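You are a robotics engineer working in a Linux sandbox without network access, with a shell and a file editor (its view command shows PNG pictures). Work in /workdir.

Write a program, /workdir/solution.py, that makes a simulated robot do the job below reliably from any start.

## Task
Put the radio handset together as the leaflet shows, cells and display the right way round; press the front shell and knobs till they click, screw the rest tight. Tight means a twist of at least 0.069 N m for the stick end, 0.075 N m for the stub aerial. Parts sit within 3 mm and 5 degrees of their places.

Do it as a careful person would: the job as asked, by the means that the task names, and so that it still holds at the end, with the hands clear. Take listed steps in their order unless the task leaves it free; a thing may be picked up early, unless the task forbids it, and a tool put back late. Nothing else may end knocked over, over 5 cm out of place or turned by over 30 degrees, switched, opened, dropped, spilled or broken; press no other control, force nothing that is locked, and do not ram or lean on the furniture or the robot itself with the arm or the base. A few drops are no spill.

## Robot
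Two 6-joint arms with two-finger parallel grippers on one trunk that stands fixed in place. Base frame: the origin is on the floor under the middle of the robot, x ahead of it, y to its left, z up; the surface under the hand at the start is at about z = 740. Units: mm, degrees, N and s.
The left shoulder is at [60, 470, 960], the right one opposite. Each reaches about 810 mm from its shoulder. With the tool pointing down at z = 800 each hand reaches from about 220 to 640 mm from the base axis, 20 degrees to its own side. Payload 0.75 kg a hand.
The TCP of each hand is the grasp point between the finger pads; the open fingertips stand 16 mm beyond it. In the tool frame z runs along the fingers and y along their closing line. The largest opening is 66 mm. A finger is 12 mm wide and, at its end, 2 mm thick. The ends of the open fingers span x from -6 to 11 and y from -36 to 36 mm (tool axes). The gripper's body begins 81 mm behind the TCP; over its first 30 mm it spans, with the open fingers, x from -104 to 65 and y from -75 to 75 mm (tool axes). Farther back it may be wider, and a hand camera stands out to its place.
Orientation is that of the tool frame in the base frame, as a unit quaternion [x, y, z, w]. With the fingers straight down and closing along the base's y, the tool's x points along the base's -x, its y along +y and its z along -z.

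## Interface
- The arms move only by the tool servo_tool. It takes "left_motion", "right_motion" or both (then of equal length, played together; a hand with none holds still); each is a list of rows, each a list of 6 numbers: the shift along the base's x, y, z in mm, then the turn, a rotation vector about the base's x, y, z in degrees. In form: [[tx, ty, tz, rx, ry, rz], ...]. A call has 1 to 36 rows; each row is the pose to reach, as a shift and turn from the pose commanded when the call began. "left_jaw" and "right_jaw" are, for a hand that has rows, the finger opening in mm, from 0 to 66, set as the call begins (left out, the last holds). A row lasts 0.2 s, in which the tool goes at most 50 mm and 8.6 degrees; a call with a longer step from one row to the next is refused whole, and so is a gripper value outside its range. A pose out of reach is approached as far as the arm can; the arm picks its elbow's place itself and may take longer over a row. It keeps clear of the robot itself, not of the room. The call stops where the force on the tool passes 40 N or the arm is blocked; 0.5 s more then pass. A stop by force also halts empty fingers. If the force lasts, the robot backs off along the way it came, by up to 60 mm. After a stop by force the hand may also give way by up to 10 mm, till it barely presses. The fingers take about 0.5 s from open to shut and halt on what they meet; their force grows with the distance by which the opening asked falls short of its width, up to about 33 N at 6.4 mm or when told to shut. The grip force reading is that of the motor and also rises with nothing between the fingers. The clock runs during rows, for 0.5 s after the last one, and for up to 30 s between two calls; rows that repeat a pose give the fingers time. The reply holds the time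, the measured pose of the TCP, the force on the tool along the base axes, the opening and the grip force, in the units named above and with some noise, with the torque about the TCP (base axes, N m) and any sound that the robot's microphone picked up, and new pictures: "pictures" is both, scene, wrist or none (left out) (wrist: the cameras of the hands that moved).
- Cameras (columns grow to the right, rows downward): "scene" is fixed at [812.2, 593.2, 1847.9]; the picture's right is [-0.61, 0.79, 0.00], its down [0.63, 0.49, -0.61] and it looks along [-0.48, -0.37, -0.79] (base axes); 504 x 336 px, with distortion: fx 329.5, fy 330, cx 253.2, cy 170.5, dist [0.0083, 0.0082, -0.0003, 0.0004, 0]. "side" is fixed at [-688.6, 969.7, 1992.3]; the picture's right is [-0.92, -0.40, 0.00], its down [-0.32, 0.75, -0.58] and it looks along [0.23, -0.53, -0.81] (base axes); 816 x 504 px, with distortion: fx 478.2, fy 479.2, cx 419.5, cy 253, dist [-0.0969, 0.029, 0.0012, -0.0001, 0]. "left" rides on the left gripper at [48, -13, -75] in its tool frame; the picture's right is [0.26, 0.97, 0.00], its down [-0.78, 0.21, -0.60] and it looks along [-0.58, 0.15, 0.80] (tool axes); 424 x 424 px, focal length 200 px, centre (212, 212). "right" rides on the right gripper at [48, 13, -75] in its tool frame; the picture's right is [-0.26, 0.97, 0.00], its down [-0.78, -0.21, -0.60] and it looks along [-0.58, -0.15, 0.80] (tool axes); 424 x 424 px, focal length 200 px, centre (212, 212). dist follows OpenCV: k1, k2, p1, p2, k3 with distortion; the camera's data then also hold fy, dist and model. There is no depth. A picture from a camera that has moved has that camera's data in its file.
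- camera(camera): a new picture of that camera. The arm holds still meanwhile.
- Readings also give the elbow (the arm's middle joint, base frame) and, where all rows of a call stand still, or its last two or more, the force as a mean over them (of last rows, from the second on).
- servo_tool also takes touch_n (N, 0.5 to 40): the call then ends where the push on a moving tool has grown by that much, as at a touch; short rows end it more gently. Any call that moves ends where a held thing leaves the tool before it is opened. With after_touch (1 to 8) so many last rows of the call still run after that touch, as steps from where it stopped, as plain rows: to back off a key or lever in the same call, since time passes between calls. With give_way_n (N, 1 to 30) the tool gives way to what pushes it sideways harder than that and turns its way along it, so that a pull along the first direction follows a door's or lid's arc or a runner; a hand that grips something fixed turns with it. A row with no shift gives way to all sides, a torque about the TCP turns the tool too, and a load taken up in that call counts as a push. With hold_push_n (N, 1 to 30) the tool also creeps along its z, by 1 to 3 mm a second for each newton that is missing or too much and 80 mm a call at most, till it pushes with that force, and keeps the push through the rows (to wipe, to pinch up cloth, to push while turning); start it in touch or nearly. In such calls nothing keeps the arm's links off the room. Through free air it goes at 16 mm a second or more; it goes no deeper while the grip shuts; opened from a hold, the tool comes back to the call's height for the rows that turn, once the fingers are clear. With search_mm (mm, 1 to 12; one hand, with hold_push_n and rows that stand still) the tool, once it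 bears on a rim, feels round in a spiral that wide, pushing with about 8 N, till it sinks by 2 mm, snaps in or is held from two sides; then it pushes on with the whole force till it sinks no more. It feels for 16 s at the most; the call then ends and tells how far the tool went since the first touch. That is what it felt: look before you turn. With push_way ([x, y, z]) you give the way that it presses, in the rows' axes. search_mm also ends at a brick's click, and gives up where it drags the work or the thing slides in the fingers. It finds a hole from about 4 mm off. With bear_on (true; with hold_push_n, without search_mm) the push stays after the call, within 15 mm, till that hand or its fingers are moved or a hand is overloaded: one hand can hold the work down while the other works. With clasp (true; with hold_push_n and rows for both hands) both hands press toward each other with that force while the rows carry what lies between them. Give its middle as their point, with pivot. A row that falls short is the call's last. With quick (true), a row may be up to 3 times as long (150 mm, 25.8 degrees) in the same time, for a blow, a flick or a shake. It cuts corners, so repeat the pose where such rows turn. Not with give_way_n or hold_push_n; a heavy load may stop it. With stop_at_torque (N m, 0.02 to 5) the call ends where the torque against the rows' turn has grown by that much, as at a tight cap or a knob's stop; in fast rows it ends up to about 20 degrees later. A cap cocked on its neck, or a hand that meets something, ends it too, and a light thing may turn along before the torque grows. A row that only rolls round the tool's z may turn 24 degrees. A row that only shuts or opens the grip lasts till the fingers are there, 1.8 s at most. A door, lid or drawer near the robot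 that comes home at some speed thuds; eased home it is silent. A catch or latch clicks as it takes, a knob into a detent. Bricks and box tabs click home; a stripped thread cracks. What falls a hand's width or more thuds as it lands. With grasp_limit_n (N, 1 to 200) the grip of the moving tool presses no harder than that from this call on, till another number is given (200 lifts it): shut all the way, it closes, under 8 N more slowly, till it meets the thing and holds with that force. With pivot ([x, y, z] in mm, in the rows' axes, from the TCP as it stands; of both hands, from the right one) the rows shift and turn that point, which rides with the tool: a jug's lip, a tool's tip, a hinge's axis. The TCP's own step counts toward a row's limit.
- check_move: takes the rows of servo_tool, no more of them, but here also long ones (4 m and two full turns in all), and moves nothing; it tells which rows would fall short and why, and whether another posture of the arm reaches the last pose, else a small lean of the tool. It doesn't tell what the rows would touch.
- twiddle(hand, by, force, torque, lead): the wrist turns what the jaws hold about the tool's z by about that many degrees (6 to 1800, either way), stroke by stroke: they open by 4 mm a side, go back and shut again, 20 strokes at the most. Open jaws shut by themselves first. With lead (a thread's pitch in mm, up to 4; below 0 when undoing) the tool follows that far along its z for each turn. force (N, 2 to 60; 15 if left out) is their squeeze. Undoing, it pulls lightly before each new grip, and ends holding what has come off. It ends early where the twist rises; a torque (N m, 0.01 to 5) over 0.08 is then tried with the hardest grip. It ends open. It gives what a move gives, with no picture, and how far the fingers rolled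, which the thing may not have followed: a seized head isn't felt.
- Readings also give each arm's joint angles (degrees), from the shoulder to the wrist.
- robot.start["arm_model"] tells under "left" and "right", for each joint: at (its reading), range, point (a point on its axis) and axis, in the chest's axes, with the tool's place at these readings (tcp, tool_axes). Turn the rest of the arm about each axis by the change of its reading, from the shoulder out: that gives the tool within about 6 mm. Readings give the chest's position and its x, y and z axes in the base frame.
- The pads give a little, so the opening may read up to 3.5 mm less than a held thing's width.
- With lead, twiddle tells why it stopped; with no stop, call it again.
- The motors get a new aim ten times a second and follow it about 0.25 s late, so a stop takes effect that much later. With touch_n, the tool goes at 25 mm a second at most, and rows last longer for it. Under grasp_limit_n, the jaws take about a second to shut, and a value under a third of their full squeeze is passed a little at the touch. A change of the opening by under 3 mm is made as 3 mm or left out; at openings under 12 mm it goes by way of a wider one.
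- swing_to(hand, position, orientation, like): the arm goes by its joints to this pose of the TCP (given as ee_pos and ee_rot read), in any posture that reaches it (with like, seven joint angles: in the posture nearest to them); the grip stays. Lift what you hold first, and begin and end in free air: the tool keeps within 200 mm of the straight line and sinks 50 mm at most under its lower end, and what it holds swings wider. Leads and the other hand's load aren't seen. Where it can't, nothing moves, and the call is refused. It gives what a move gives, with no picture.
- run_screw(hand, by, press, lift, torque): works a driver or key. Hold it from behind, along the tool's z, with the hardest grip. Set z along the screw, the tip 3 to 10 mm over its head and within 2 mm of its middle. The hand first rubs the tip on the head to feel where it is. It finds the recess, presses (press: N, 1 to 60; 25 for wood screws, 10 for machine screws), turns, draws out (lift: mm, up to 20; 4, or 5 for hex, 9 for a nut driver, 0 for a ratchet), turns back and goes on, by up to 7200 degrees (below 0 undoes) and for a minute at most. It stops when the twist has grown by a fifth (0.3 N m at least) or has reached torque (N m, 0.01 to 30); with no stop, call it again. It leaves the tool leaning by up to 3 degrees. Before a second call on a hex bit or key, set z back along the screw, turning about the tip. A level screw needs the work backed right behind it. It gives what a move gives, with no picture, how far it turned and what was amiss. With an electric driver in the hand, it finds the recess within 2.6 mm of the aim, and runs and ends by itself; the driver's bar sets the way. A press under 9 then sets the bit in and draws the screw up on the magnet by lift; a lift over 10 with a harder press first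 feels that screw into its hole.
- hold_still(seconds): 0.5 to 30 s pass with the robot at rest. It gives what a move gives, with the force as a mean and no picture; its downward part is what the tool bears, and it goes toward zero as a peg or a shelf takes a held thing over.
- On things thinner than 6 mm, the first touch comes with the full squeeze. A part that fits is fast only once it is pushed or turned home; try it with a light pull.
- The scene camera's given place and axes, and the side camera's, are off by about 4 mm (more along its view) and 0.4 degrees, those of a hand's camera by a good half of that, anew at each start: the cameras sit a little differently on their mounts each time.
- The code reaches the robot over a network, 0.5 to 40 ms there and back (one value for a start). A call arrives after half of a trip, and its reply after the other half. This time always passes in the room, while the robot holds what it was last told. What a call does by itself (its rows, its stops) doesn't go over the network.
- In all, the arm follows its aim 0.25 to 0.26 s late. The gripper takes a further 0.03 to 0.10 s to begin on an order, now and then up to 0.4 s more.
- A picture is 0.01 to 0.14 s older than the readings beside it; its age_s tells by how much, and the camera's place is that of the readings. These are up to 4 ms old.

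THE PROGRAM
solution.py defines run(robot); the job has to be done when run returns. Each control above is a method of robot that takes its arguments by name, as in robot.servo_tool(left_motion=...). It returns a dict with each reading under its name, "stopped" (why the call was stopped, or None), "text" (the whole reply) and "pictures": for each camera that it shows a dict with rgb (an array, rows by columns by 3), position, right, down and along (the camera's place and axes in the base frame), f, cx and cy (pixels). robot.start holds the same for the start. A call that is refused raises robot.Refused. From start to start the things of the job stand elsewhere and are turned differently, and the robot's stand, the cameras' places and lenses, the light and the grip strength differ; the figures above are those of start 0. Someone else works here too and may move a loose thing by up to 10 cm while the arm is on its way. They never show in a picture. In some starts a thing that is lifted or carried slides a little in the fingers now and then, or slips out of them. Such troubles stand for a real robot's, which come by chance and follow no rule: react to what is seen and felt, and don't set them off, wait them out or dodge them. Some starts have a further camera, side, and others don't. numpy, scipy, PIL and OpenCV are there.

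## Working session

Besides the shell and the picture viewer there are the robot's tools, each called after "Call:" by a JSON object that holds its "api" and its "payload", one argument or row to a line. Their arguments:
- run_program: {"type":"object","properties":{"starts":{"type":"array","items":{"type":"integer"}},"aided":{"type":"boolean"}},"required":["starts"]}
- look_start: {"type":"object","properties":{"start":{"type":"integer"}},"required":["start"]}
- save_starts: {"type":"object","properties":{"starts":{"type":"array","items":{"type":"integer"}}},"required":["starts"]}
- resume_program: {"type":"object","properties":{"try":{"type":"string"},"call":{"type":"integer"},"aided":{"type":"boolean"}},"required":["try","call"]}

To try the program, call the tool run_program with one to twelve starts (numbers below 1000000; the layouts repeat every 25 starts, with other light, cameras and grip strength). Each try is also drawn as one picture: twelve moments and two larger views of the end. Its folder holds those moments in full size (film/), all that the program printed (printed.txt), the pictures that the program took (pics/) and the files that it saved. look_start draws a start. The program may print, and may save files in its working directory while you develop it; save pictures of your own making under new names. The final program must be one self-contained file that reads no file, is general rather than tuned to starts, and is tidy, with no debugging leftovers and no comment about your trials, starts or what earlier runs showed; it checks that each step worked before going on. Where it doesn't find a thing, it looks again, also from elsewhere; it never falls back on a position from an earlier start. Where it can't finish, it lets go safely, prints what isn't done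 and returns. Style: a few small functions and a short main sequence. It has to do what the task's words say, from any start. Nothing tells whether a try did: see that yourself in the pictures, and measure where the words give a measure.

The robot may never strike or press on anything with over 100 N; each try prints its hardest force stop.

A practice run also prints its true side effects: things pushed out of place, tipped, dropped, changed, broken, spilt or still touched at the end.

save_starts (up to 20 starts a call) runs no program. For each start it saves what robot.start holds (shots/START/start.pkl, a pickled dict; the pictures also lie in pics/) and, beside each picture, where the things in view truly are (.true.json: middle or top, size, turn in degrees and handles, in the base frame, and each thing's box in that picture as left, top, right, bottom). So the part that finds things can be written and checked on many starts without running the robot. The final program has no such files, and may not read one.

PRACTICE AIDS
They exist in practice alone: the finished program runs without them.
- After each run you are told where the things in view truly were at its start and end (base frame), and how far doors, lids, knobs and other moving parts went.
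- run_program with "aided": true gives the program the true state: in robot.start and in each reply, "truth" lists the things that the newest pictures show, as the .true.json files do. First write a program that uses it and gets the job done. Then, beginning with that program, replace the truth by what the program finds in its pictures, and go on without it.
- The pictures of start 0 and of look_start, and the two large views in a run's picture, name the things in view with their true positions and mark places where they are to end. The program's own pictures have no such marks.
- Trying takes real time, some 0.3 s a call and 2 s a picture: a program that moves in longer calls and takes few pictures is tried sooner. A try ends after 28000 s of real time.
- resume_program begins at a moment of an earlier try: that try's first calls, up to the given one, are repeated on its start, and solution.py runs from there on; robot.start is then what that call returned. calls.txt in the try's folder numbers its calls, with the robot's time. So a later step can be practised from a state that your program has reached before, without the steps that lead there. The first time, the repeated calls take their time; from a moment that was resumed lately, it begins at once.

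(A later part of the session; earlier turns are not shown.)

```bash
cd /workdir; ls -la . src tools runs; wc -l src/*.py tools/*.py
```

```text
.:
total 44
drwxr-xr-x  9 agent agent 4096 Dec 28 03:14 .
drwxr-xr-x 22 root  root  4096 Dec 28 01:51 ..
drwxr-xr-x  2 agent agent 4096 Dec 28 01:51 pics
drwxr-xr-x 30 agent agent 4096 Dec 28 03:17 runs
drwxr-xr-x 30 agent agent 4096 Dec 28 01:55 shots
-rw-r--r--  1 agent agent 1124 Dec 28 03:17 solution.py
drwxr-xr-x  2 agent agent 4096 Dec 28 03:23 src
drwxr-xr-x  3 agent agent 4096 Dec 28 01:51 start0
drwxr-xr-x  3 agent agent 4096 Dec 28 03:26 tools
drwxr-xr-x  2 agent agent 4096 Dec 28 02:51 v

runs:
total 120
drwxr-xr-x 30 agent agent 4096 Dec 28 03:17 .
drwxr-xr-x  9 agent agent 4096 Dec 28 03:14 ..
drwxr-xr-x  3 agent agent 4096 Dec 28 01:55 003_start2
drwxr-xr-x  4 agent agent 4096 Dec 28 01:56 004_start0
drwxr-xr-x  4 agent agent 4096 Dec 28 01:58 005_start0
drwxr-xr-x  4 agent agent 4096 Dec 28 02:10 006_start2
drwxr-xr-x  4 agent agent 4096 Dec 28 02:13 007_start2
drwxr-xr-x  4 agent agent 4096 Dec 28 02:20 008_start23
drwxr-xr-x  4 agent agent 4096 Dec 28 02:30 009_start2
drwxr-xr-x  4 agent agent 4096 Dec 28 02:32 010_start2
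drwxr-xr-x  4 agent agent 4096 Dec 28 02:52 011_start100
drwxr-xr-x  4 agent agent 4096 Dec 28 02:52 011_start101
drwxr-xr-x  4 agent agent 4096 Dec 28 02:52 011_start102
drwxr-xr-x  4 agent agent 4096 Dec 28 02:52 011_start103
drwxr-xr-x  4 agent agent 4096 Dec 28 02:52 011_start104
drwxr-xr-x  4 agent agent 4096 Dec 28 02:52 011_start105
drwxr-xr-x  4 agent agent 4096 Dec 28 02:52 011_start106
drwxr-xr-x  4 agent agent 4096 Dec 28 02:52 011_start107
drwxr-xr-x  4 agent agent 4096 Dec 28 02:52 011_start108
drwxr-xr-x  4 agent agent 4096 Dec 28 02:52 011_start109
drwxr-xr-x  4 agent agent 4096 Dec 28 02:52 011_start110
drwxr-xr-x  4 agent agent 4096 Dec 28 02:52 011_start111
drwxr-xr-x  4 agent agent 4096 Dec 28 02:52 012_start23
drwxr-xr-x  4 agent agent 4096 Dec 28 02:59 013_start23
drwxr-xr-x  4 agent agent 4096 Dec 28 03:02 014_start100
drwxr-xr-x  4 agent agent 4096 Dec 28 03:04 015_start100
drwxr-xr-x  4 agent agent 4096 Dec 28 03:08 016_start100
drwxr-xr-x  4 agent agent 4096 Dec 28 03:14 017_start23
drwxr-xr-x  4 agent agent 4096 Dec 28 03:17 018_start23
drwxr-xr-x  4 agent agent 4096 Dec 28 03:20 019_start23

src:
total 52
drwxr-xr-x 2 agent agent 4096 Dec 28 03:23 .
drwxr-xr-x 9 agent agent 4096 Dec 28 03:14 ..
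-rw-r--r-- 1 agent agent 7626 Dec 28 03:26 a_geometry.py
-rw-r--r-- 1 agent agent 6510 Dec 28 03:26 b_models.py
-rw-r--r-- 1 agent agent 7282 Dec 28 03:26 c_vision.py
-rw-r--r-- 1 agent agent 2074 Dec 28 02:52 d_calibration.py
-rw-r--r-- 1 agent agent 4774 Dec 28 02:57 e_arm.py
-rw-r--r-- 1 agent agent 5263 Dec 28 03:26 f_finding.py

tools:
total 156
drwxr-xr-x 3 agent agent 4096 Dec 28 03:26 .
drwxr-xr-x 9 agent agent 4096 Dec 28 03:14 ..
drwxr-xr-x 2 agent agent 4096 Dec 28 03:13 __pycache__
-rw-r--r-- 1 agent agent 4230 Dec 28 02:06 ba.py
-rw-r--r-- 1 agent agent 4206 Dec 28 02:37 cal0.py
-rw-r--r-- 1 agent agent 3175 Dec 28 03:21 colstat.py
-rw-r--r-- 1 agent agent 1839 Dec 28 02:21 cover.py
-rw-r--r-- 1 agent agent 1396 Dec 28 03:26 det.py
-rw-r--r-- 1 agent agent 6641 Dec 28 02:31 dev.py
-rw-r--r-- 1 agent agent 2388 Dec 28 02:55 fingerfit.py
-rw-r--r-- 1 agent agent 1906 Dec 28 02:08 fitk.py
-rw-r--r-- 1 agent agent 1115 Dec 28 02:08 fitk2.py
-rw-r--r-- 1 agent agent 1122 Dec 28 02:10 fitk3.py
-rw-r--r-- 1 agent agent  447 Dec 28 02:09 gauge.py
-rw-r--r-- 1 agent agent 6127 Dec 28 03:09 lib.py
-rw-r--r-- 1 agent agent  391 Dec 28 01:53 lst.py
-rw-r--r-- 1 agent agent  694 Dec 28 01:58 mont.py
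-rw-r--r-- 1 agent agent 1675 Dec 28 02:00 ortho.py
-rwxr-xr-x 1 agent agent  179 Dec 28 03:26 par.sh
-rw-r--r-- 1 agent agent 3548 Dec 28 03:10 partfit.py
-rw-r--r-- 1 agent agent  897 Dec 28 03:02 plot.py
-rw-r--r-- 1 agent agent 1957 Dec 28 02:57 rig.py
-rw-r--r-- 1 agent agent 3744 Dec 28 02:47 shellfit.py
-rw-r--r-- 1 agent agent  762 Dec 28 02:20 show.py
-rw-r--r-- 1 agent agent  726 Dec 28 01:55 stat.py
-rw-r--r-- 1 agent agent  653 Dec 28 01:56 stat2.py
-rw-r--r-- 1 agent agent  265 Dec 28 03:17 sv.py
-rw-r--r-- 1 agent agent 1196 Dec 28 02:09 sweep.py
-rw-r--r-- 1 agent agent 1143 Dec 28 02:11 sweep2.py
-rw-r--r-- 1 agent agent  447 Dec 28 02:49 t1.py
-rw-r--r-- 1 agent agent 1289 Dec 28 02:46 t2.py
-rw-r--r-- 1 agent agent  365 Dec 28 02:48 t3.py
-rw-r--r-- 1 agent agent 2617 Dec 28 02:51 t4.py
-rw-r--r-- 1 agent agent  639 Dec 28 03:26 t5.py
-rw-r--r-- 1 agent agent  277 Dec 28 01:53 up.py
  183 src/a_geometry.py
  111 src/b_models.py
  136 src/c_vision.py
   40 src/d_calibration.py
   98 src/e_arm.py
  118 src/f_finding.py
   64 tools/ba.py
   68 tools/cal0.py
   50 tools/colstat.py
   25 tools/cover.py
   18 tools/det.py
  116 tools/dev.py
   47 tools/fingerfit.py
   28 tools/fitk.py
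   18 tools/fitk2.py
   18 tools/fitk3.py
   11 tools/gauge.py
   95 tools/lib.py
    8 tools/lst.py
   12 tools/mont.py
   30 tools/ortho.py
   46 tools/partfit.py
   13 tools/plot.py
   35 tools/rig.py
   49 tools/shellfit.py
   11 tools/show.py
   13 tools/stat.py
   10 tools/stat2.py
    4 tools/sv.py
   21 tools/sweep.py
   15 tools/sweep2.py
    7 tools/t1.py
   19 tools/t2.py
    8 tools/t3.py
   44 tools/t4.py
    9 tools/t5.py
    7 tools/up.py
 1605 total
```

```bash
cd /workdir; cat src/a_geometry.py src/b_models.py
```

```text
"""Assembles the radio handset with two soft arms and their hand cameras.

Lengths are in mm, angles in degrees, and a pose is a 4 x 4 matrix in the base frame.
"""
import itertools

import cv2
import numpy as np
from scipy.spatial import ConvexHull
from scipy.spatial.transform import Rotation

TABLE_TOP, MAT_TOP = 740.0, 754.0
X, Y, Z = np.eye(3)


# ---------------------------------------------------------------- geometry

def pose(position=(0, 0, 0), turn=(0, 0, 0)):
    """A pose from a position and a rotation vector; either may be a stack."""
    position, turn = np.broadcast_arrays(np.asarray(position, float), np.asarray(turn, float))
    out = np.zeros(turn.shape[:-1] + (4, 4))
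    rotations = Rotation.from_rotvec(np.radians(turn.reshape(-1, 3))).as_matrix()
    out[..., :3, :3] = rotations.reshape(turn.shape[:-1] + (3, 3))
    out[..., :3, 3], out[..., 3, 3] = position, 1
    return out


def about(axis, angle):
    return pose(turn=np.multiply.outer(angle, axis))


def apply(frame, points):
    return points @ np.swapaxes(frame[..., :3, :3], -1, -2) + frame[..., None, :3, 3]


def nudged(frame, step):
    """The frame shifted along the base axes and turned about its own origin."""
    step = np.asarray(step, float)
    out = pose(turn=step[..., 3:]) @ frame
    out[..., :3, 3] = frame[..., :3, 3] + step[..., :3]
    return out


def shifted(frame, shift):
    return pose(shift) @ frame


def step_between(start, end):
    """The inverse of nudged."""
    turn = end[..., :3, :3] @ np.swapaxes(start[..., :3, :3], -1, -2)
    vector = np.degrees(Rotation.from_matrix(turn.reshape(-1, 3, 3)).as_rotvec())
    return np.concatenate([end[..., :3, 3] - start[..., :3, 3], vector.reshape(turn.shape[:-1])], -1)


def norm(vectors):
    return np.linalg.norm(vectors, axis=-1)


def unit(vectors):
    return vectors / (norm(vectors)[..., None] + 1e-12)


def dot(a, b):
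    return np.einsum('...i,...i->...', a, b)


inv = np.linalg.inv


def box(colour, size, heights, at=(0, 0)):
    corners = itertools.product((-size[0] / 2, size[0] / 2), (-size[1] / 2, size[1] / 2), heights)
    return colour, np.array(list(corners)) + (*at, 0)


def rod(colour, width, heights, at=(0, 0), sides=16):
    """An upright cylinder, or a cone where width is given for each height."""
    angles = np.arange(sides) * 2 * np.pi / sides
    radii = np.broadcast_to(width, len(heights)) / (1 + np.cos(np.pi / sides))
    return colour, np.array([(at[0] + r * np.cos(a), at[1] + r * np.sin(a), z)
                             for r, z in zip(radii, heights) for a in angles])


def spread_over(hull, spacing):
    """Evenly spread points on a hull's faces, with their normals."""
    a, b, c = np.swapaxes(hull.points[hull.simplices], 0, 1)
    count = int(hull.area / spacing ** 2) + 1
    faces = np.searchsorted(np.cumsum(norm(np.cross(b - a, c - a))), (np.arange(count) + 0.5) / count * 2 * hull.area)
    u, v = np.sort(np.outer((0.7549, 0.5698), np.arange(count) + 1) % 1, axis=0)[..., None]
    return zip(a[faces] * u + b[faces] * (v - u) + c[faces] * (1 - v), hull.equations[faces, :3])


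class Shape:
    """Convex solids, each with a colour, with points along their edges and patches on their faces."""

    def __init__(self, solids, spacing=2.0):
        self.solids, self.spacing = solids, spacing
        self.corners = np.vstack([corners for _, corners in solids])
        self.radius = norm(self.corners).max()
        planes, samples, patches = [], [], []
        for colour, corners in solids:
            hull = ConvexHull(corners)
            planes.append(np.unique(hull.equations.round(4), axis=0))
            patches += [(*patch, colour) for patch in spread_over(hull, 2 * spacing)]
            for face, neighbours in enumerate(hull.neighbors):
                for k, other in enumerate(neighbours):
                    normals = hull.equations[[face, other], :3]
                    if other > face and dot(*normals) < 0.9999:
                        a, b = corners[np.delete(hull.simplices[face], k)]
                        count = max(1, round(norm(b - a) / spacing))
                        samples += [(a + (b - a) * (i + 0.5) / count, (b - a) / count, normals,
                                     corners.mean(0), colour) for i in range(count)]
        self.points, self.tangents, self.normals, self.middles, self.colours = map(np.array, zip(*samples))
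        self.sharp = dot(self.normals[:, 0], self.normals[:, 1]) < 0.8
        self.first_plane = np.cumsum([0] + [len(p) for p in planes[:-1]])
        self.planes = np.vstack(planes).T.astype(np.float32)
        points, normals, colours = map(np.array, zip(*patches))
        bare = self.distance(points + 0.1 * normals) > 0
        self.patches = points[bare], normals[bare], colours[bare]

    def heights(self, points):
        return points.astype(np.float32) @ self.planes[:3] + self.planes[3]

    def distance(self, points):
        """How far each point lies outside the shape; never more than the true distance."""
        return np.maximum.reduceat(self.heights(points), self.first_plane, -1).min(-1)

    def hides(self, eye, points, margin=-0.25):
        """Whether the shape, grown by the margin, stands between the eye and each point."""
        start, end = self.heights(eye) - margin, self.heights(points) - margin
        with np.errstate(all='ignore'):
            crossing = start / (start - end)
        enters = np.maximum.reduceat(np.where(start > 0, np.where(end > 0, 2, crossing), 0), self.first_plane, -1)
        leaves = np.minimum.reduceat(np.where(end > 0, crossing, 1), self.first_plane, -1)
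        return (enters < leaves).any(-1)


# ---------------------------------------------------------------- kinematics

UPPER_ARM, UPPER_ARM_BEND, FOREARM, HAND = 305.84, 11.23, 300.05, 199.8


def shoulder(side):
    """side is 1 for the right arm and -1 for the left."""
    return np.array([60.0, -470.0 * side, 960.0])


def forward(side, joints):
    waist, lift, elbow, twist, wrist, roll = np.moveaxis(joints, -1, 0)
    links = [(Z * side, waist, 0), (Y, lift + UPPER_ARM_BEND, UPPER_ARM), (Y, elbow - UPPER_ARM_BEND, FOREARM),
             (Z * side, twist, 0), (Y, wrist, HAND), (Z * side, roll, 0)]
    frame = pose(shoulder(side))
    for axis, angle, length in links:
        frame = frame @ about(axis, angle)
        frame[..., :3, 3] += frame[..., :3, 2] * length
    return frame


def inverse(side, tool):
    """Joint angles for a tool pose; out of reach, the elbow comes out straight."""
    reach = tool[..., :3, 3] - tool[..., :3, 2] * HAND - shoulder(side)
    span = norm(reach)

    def corner(near, far):
        return np.degrees(np.arccos(np.clip((near ** 2 + span ** 2 - far ** 2) / (2 * near * span), -1, 1)))

    waist = np.degrees(np.arctan2(reach[..., 1], reach[..., 0]))
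    slope = np.degrees(np.arccos(reach[..., 2] / span))
    lift, forearm = slope - corner(UPPER_ARM, FOREARM) - UPPER_ARM_BEND, slope + corner(FOREARM, UPPER_ARM)
    rest = about(Y, -forearm) @ about(Z, -waist) @ tool
    twist, roll = np.arctan2(rest[..., 1, 2], rest[..., 0, 2]), np.arctan2(rest[..., 2, 1], -rest[..., 2, 0])
    wrist = np.degrees(np.arccos(np.clip(rest[..., 2, 2], -1, 1)))
    return np.stack([side * waist, lift, forearm - lift, side * np.degrees(twist), wrist, side * np.degrees(roll)], -1)


def jacobian(side, joints):
    return step_between(forward(side, joints), forward(side, joints + np.eye(6) * 0.01)).T / 0.01


def camera_mount(side):
    mount = pose((47.7, 12.65 * side, -75))
    return mount @ about(Z, -90 + 14.85 * side) @ about(X, 36.67) @ about(Z, 180)


# ---------------------------------------------------------------- models

COLOURS = dict(any=((0, 9), (-9, 9), (-9, 9)),
               mat=((4.2, 5.6), (-0.24, -0.08), (0.08, 0.22)),
               wood=((4.4, 5.6), (0.12, 0.26), (0.2, 0.36)),
               black=((0, 4.25), (-0.08, 0.13), (-0.04, 0.16)),
               grey=((0, 9), (-0.04, 0.07), (-0.05, 0.08)),
               white=((4.7, 9), (-0.03, 0.1), (-0.04, 0.13)),
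               screen=((4.8, 9), (-0.07, 0.01), (0.08, 0.22)),
               red=((0, 9), (0.5, 2), (0, 0.33)),
               orange=((4.6, 9), (0.33, 0.7), (0.22, 0.48)),
               yellow=((0, 9), (0.05, 0.35), (0.47, 2)),
               green=((0, 9), (-1, -0.15), (0.33, 0.62)),
               teal=((0, 4.5), (-1, -0.2), (-0.02, 0.16)),
               sky=((4.7, 9), (-0.33, -0.17), (-0.16, -0.05)),
               blue=((0, 5.2), (-1, -0.12), (-1, -0.2)),
               purple=((0, 9), (0.08, 0.45), (-1, -0.15)))
COLOUR_RANGES = np.array(list(COLOURS.values()), np.float32)
(ANY, GREEN_MAT, WOOD, BLACK, GREY, WHITE, SCREEN, RED, ORANGE, YELLOW, GREEN, TEAL, SKY, BLUE,
 PURPLE) = range(len(COLOURS))
SIGNS = (1, -1)
ROUND = 24

def loft(colour, *levels):
    """A solid through rectangles, each given by its x range, y range and height."""
    return colour, np.array([(x, y, z) for xs, ys, z in levels for x in xs for y in ys])


FINGER = Shape([loft(BLACK, ((-1.6, 8.3), (0, 1.8), 15.8), ((-16, 16.4), (3.9, 19.8), -25)),
                loft(BLACK, ((-16, 16.4), (3.9, 19.8), -25), ((-26, 23), (6, 27), -50)),
                loft(BLACK, ((8, 22), (3, 24), -38), ((8, 29), (2, 24), -48), ((-26, 29), (1, 24), -81))], 3)


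def finger_poses(tool, opening):
    return [tool @ np.diag([1, sign, 1, 1]) @ pose((0, opening / 2, 0)) for sign in SIGNS]


def frame_walls(size, wall, heights, at=(0, 0), colour=GREY):
    """Four walls round an opening of the given size."""
    return [box(colour, np.where(axis, wall, np.add(size, 2 * wall)), heights, at + sign * axis * np.add(size, wall) / 2)
            for axis in np.eye(2) for sign in SIGNS]


FLOOR = 4.0
POCKETS = [((15.2, 15.2), 14, (54, sign * y)) for sign in SIGNS for y in (22, 50, 74)] + \
          [((51.2, 51.2), 12, (8, sign * 52)) for sign in SIGNS] + \
          [((25.2, 33.2), 11, (22, 0)), ((29.2, 41.2), 13, (-14, 0))]
BACK_SHELL = Shape(
    [box(GREY, (138, 178), (0, FLOOR))] + frame_walls((134, 174), 3, (0, 12))
    + [wall for size, top, at in POCKETS for wall in frame_walls(size, 2, (FLOOR, top), at)]
    + [box(GREY, (9.5, 1.6), (FLOOR, 18), (-45, y)) for y in (-81, -13, 13, 81)]
    + [box(GREY, (2.2, 6), (FLOOR, 15), (x, y)) for x in (-34, -56) for y in (-71, -23, 23, 71)]
    + [box(GREY, (3.5, 4), (FLOOR, 19), (x, sign * y)) for sign in SIGNS
       for x, y in ((65, 35), (-65, 8), (18, 85), (-30, 85))]
    + [box(ANY, (3.2, 12.2), (FLOOR, 4.3), (-45, y)) for y in (-59, -35, 35, 59)]
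    + [box(ANY, (12.2, 3.2), (FLOOR, 4.3), (-45, y)) for y in (-59, 35)]
    + [box(GREY, (24.5, 17.5), (0, 12), (82.3, 0)), rod(ANY, 9.2, (12, 27.3), (86, 0), 6),
       rod(ANY, (6, 6, 3.6), (27.3, 34, 35.2), (86, 0), 12)], 3)
NEST = [box(GREY, (5.3, 28), (0, 6), (a * 73.5, b * 49)) for a in SIGNS for b in SIGNS] + \
       [box(GREY, (108, 5.3), (0, 6), (0, sign * 93.5)) for sign in SIGNS]
MAT = Shape([box(GREEN_MAT, (290.6, 640.6), (-0.05, 0))], 6)
BENCH = Shape(MAT.solids + NEST + BACK_SHELL.solids, 5)
UPRIGHT, UPSIDE_DOWN = np.eye(4), about(X, 180)
ON_SIDE = [about(Y, 90) @ about(Z, turn) for turn in (0, 90, 180, 270)]


class Kind:
    """A kind of part: its shape with the body first, how often a turn about z repeats it, and how it can rest."""

    def __init__(self, name, solids, repeats, rests, spacing=2.0):
        self.name, self.shape, self.repeats, self.rests = name, Shape(solids, spacing), repeats, np.array(rests)
        self.colour, body = solids[0]
        self.body = Shape([solid for solid in solids if solid[0] == self.colour], 1.5 * spacing)
        self.body.sharp[:] = False
        self.middle, self.size = body.mean(0), np.ptp(body, axis=0)


def toggle(name, colour):
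    return Kind(name + ' toggle', [box(colour, (13.5, 13.5), (0, 26.3)), rod(ANY, 6.2, (26.3, 33)),
                                   rod(colour, (3, 4.9, 2.5), (33, 45.8, 47.3), sides=8)], 4, [UPRIGHT, ON_SIDE[0]])


def gimbal(name, colour):
    return Kind(name + ' gimbal', [box(colour, (49, 49), (0, 24.6)), rod(ANY, 39.7, (24.6, 27), sides=20),
                                   rod(GREY, 26.7, (26, 27.2)), rod(ANY, 6.6, (27, 42), sides=8),
                                   rod(ANY, (3.6, 3.6, 2), (42, 48.5, 49.5), sides=8)], 4, [UPRIGHT, ON_SIDE[0]], 3)


RADIO = Kind('radio module', [box(PURPLE, (23.4, 31.6), (0, 17)), box(ANY, (17.5, 22.3), (17, 19.2), (0, 2))],
             1, [UPRIGHT, UPSIDE_DOWN] + ON_SIDE)
CELL = Kind('cell', [rod(SKY, 18, (0, 53)), rod(RED, 18, (53, 65))], ROUND, [ON_SIDE[0], UPRIGHT], 3)
DISPLAY = Kind('display', [box(BLACK, (27.4, 39.2), (0, 26.8)), box(SCREEN, (17.4, 34.2), (26, 27.1), (2.9, 0)),
                           box(ORANGE, (4.6, 34.6), (26, 27.1), (-10.5, 0))], 1, [UPRIGHT, UPSIDE_DOWN] + ON_SIDE, 3)
TOGGLES = [toggle('red', RED), toggle('yellow', YELLOW), toggle('green', GREEN), toggle('white', WHITE)]
POT = Kind('potentiometer', [box(TEAL, (13.5, 13.5), (0, 20.4)), box(ANY, (13.5, 13.5), (20.4, 26.3)),
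                             rod(ANY, 7.5, (26.3, 32.2), sides=12), rod(ANY, (4.9, 4.9, 2.5), (32, 38.3, 39.3), sides=8)],
           4, [UPRIGHT, ON_SIDE[0]])
GIMBALS = [gimbal('red', RED), gimbal('blue', BLUE)]
PLATE = 24.0
FRONT = Kind('front shell', [box(WHITE, (140, 180), (0, PLATE)), box(ANY, (22, 11.5), (PLATE, 38.3), (18, 0)),
                             box(ANY, (25, 36.5), (PLATE - 1, PLATE + 0.1), (-14, 0))]
             + [rod(ANY, width, (PLATE - 1, PLATE + 0.1), (x, sign * y), sides) for sign in SIGNS
                for width, x, y, sides in ((42, 8, 52, 24), (9, 54, 22, 8), (9, 54, 50, 8), (9, 54, 74, 8))],
             1, [UPRIGHT], 4)
KNOB = Kind('knob', [rod(BLACK, 15.6, (0, 14)), rod(WHITE, 11.3, (13, 14.3))], ROUND, [UPRIGHT, UPSIDE_DOWN, ON_SIDE[0]])
STICK_END = Kind('stick end', [rod(YELLOW, 13.4, (0, 17.6)), rod(ANY, 4.5, (-0.1, 1), sides=8)],
                 ROUND, [UPRIGHT, UPSIDE_DOWN, ON_SIDE[0]], 1.5)
AERIAL = Kind('aerial', [rod(BLACK, (11.6, 8.3, 5), (18, 79.6, 81.2)), rod(BLACK, 14.4, (0, 18))],
              ROUND, [UPRIGHT, ON_SIDE[0] @ about(Y, 2)], 3)
```

```bash
cd /workdir; cat src/c_vision.py src/d_calibration.py
```

```text
# ---------------------------------------------------------------- pictures

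FOCAL, CENTRE, FINGER_ROW = 200.4, 211.5, 135
MAT_COLOUR = np.array([0.84, 1.0, 0.84])


def tones(rgb):
    """Brightness and two colour differences, on a logarithmic scale."""
    logs = np.log(np.asarray(rgb, np.float32) + 20)
    return logs @ np.array([[1 / 3, 1, 0], [1 / 3, -1, 1], [1 / 3, 0, -1]], np.float32)


def likeness(colours, tone):
    """How well each tone fits its colour, from 0 to 1."""
    low, high = COLOUR_RANGES[colours, :, 0], COLOUR_RANGES[colours, :, 1]
    beyond = np.maximum(0, np.maximum(low - tone, tone - high)) / np.float32((0.2, 0.05, 0.05))
    return np.exp(-0.5 * dot(beyond, beyond))


class View:
    """A hand-camera picture with the arm's state at the time."""

    def __init__(self, arm, rgb):
        self.arm, self.joints, self.opening, self.rgb = arm, arm.joints, arm.opening, rgb
        self.develop()

    def develop(self):
        self.tones = tones(cv2.GaussianBlur(self.rgb.astype(np.float32), (0, 0), 0.7) * self.arm.white_balance)
        self.locate()

    def locate(self):
        self.tool = self.arm.true_pose(self.joints)
        self.camera = self.tool @ self.arm.mount()

    def pixels(self, points):
        local = (points - self.camera[:3, 3]) @ self.camera[:3, :3]
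        depth = np.maximum(local[..., 2], 1e-3)
        return local[..., :2] / depth[..., None] * FOCAL + CENTRE, depth

    def sample(self, pixels):
        flat = np.resize(pixels.astype(np.float32), (pixels.size // 2048 + 1, 1024, 2))
        values = cv2.remap(self.tones, flat, None, cv2.INTER_LINEAR, borderMode=cv2.BORDER_REPLICATE)
        return values.reshape(-1, 3)[:pixels.size // 2].reshape(pixels.shape[:-1] + (3,))

    def shows(self, points, others=(), margin=1.0):
        """Whether each point is in the picture, not behind a finger or one of the other (shape, pose)."""
        pixels, _ = self.pixels(points)
        seen = (abs(pixels - CENTRE) < CENTRE - 4).all(-1)
        fingers = [(FINGER, frame, margin, FINGER_ROW) for frame in finger_poses(self.tool, self.opening)]
        for shape, frame, grown, row in fingers + [(shape, frame, -0.25, 0) for shape, frame in others]:
            back, test = inv(frame), seen & (pixels[..., 1] > row)
            seen[test] = ~shape.hides(apply(back, self.camera[None, :3, 3]), apply(back, points[test]), grown)
        return seen


def outline(view, shape, frames, others):
    """The edge points that the view should show of the shape in each of the frames."""
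    eyes = apply(inv(frames), view.camera[None, :3, 3])
    facing = dot(shape.normals, (eyes - shape.points)[:, :, None]) > 0
    border = facing[..., 0] != facing[..., 1]
    which, index = np.nonzero(border | facing[..., 0] & shape.sharp)
    if len(frames) <= 10:
        free = ~shape.hides(eyes[which, 0], shape.points[index])
        which, index = which[free], index[free]
    world = [dot(frames[which, :3, :3], v[index, None]) for v in (shape.points, shape.tangents, shape.middles)]
    lever, tangent, middle = world
    origin = frames[which, :3, 3]
    seen = view.shows(origin + lever, others)
    return [v[seen] for v in (which, index, border[which, index], origin, lever, tangent, middle)]


def match(view, shape, frames, reach, others=()):
    """Compares the shape's edges with the picture's, up to reach pixels away.

    For each frame, gives the normal equations of the nudge that lays them on one another, and a score.
    """
    which, index, border, origin, lever, tangent, middle = outline(view, shape, frames, others)
    pixel, depth = view.pixels(origin + lever)
    along = view.pixels(origin + lever + tangent)[0] - pixel
    across = unit(along[:, ::-1] * (1, -1))
    across *= np.sign(dot(across, pixel - view.pixels(origin + middle)[0]) + 1e-9)[:, None]
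    offsets = np.arange(-round(reach) - 3, round(reach) + 4)
    profile = view.sample(pixel[:, None] + across[:, None] * offsets[:, None])
    contrast = norm((profile[:, 2:] - profile[:, :-2]) * np.float32((1, 1.5, 1.2)))
    before, peak, after = contrast[:, 1:-3], contrast[:, 2:-2], contrast[:, 3:-1]
    found = offsets[3:-3] + np.clip(0.5 * (after - before) / np.maximum(2 * peak - before - after, 1e-6), -1, 1)
    alike = likeness(shape.colours[index, None], profile)
    inside, outside = np.maximum(alike[:, 1:-5], alike[:, :-6]), np.minimum(alike[:, 5:-1], alike[:, 6:])
    merit = (peak >= np.maximum(before, after)) * peak ** 2 / (peak ** 2 + 0.07 ** 2)
    apart = 0.6 * ~np.isin(shape.colours[index, None], (ANY, GREY))
    merit *= np.where(border[:, None], inside * (1 - apart * outside), np.maximum(inside, outside))
    merit *= np.exp(-2 * (found / reach) ** 2)
    best = np.arange(len(index)), merit.argmax(1)
    merit, found, length = merit[best], found[best], norm(along)
    normal = np.c_[across * FOCAL, -dot(across, pixel - CENTRE)] / depth[:, None] @ view.camera[:3, :3].T
    rows = np.c_[normal, np.radians(np.cross(lever, normal)), found]
    weighted = rows * np.sqrt(merit * np.minimum(length, 3) / 3)[:, None]
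    ends = np.searchsorted(which, np.arange(len(frames) + 1))
    sums = np.array([weighted[a:b].T @ weighted[a:b] for a, b in zip(ends, ends[1:])])
    extent = np.where(border, 1, 0.5) * length
    score = np.stack([np.bincount(which, extent * v, len(frames)) for v in (merit, 1)], -1)
    return sums[:, :6, :6], sums[:, :6, 6], score


def colour_match(view, shape, frames, others=()):
    """For each frame, how many of the shape's patches in sight have their colour, and how many are in sight."""
    points, normals, colours = shape.patches
    eyes = apply(inv(frames), view.camera[None, :3, 3])
    which, index = np.nonzero((dot(normals, unit(eyes - points)) > 0.25) & (colours != ANY))
    if len(frames) <= 10:
        free = ~shape.hides(eyes[which, 0], points[index], -0.05)
        which, index = which[free], index[free]
    world = dot(frames[which, :3, :3], points[index, None]) + frames[which, :3, 3]
    seen = view.shows(world, others)
    alike = likeness(colours[index], view.sample(view.pixels(world)[0]))
    return np.stack([np.bincount(which, seen * v, len(frames)) for v in (alike, 1)], -1)


def quality(views, shape, frames, others=(), reach=2):
    """How well the views show the shape in each frame, by its edges and its colours, from 0 to 1."""
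    edges = sum(match(view, shape, frames, reach, others)[2] for view in views)
    colours = sum(colour_match(view, shape, frames, others) for view in views)
    return np.sqrt(edges[:, 0] / (edges[:, 1] + 20) * colours[:, 0] / (colours[:, 1] + 1))


def fit(views, shape, frames, slack, reaches, others=()):
    """Refines the frames in all views. slack is how far they may stray: six spreads, or an information matrix."""
    start, prior = frames, np.diag(np.power(slack, -2.0)) if np.ndim(slack) == 1 else slack
    for reach in reaches:
        information, pull, score = map(sum, zip(*(match(view, shape, frames, reach, others) for view in views)))
        trust = min(1, (2 / reach) ** 2)
        pull = pull * trust + dot(prior, step_between(frames, start)[:, None])
        frames = nudged(frames, np.linalg.solve(information * trust + prior, pull[..., None])[..., 0])
    return frames, score, information


# ---------------------------------------------------------------- calibration

def balance_white(arm, views):
    pixels = np.vstack([view.rgb[::4, ::4].reshape(-1, 3) for view in views if view.arm is arm]).astype(float)
    red, green, blue = pixels.T
    mat = np.median(pixels[(green > 1.04 * red) & (green > blue) & (green > 60)], 0)
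    arm.white_balance = np.float32(MAT_COLOUR * mat[1] / mat)


def find_mat(views):
    """Where a rectangle of the mat's size covers the most green."""
    grid = np.dstack(np.meshgrid(np.arange(200, 850, 5), np.arange(-600, 600, 5), MAT_TOP, indexing='ij'))[..., :3]
    votes = np.zeros(grid.shape[:2], np.float32)
    for view in views:
        tone = view.sample(view.pixels(grid)[0])
        votes += view.shows(grid) * (likeness(GREEN_MAT, tone) - likeness(WOOD, tone))
    covered = cv2.boxFilter(np.sign(votes.round()), -1, (128, 58), borderType=cv2.BORDER_CONSTANT)
    return pose(grid.reshape(-1, 3)[covered.argmax()])


def calibrate(arm, views, mat, reaches):
    """Fits the errors of the arm's joints, camera mount and base so that its views show the bench where it is."""
    spreads = np.r_[1, 0.5, 0.5, 3, 1.5, 3, 2, 2, 2, 0.2, 0.2, 0.2, 10, 10, 1.5, 0.35, 0.35, 0.01]
    wobble = np.diag([0.2] * 3 + [0.04] * 3) ** 2
    for reach in reaches:
        information, pull = np.diag(spreads ** -2.0), -arm.errors / spreads ** 2
        probes = arm.errors + np.eye(len(spreads)) * 0.01
        for view in views:
            cameras = arm.true_pose(view.joints, probes) @ arm.mount(probes)
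            slopes = step_between(mat, view.camera @ inv(cameras) @ mat) / 0.01
            seen, wanted, _ = match(view, MAT if reach > 3 else BENCH, mat[None], reach)
            seen, wanted = (v[0] * min(1, (2 / reach) ** 2) for v in (seen, wanted))
            weight = slopes @ inv(np.eye(6) + seen @ wobble)
            information += weight @ seen @ slopes.T
            pull += weight @ wanted
        arm.errors = arm.errors + np.linalg.solve(information, pull)
        for view in views:
            view.locate()
```

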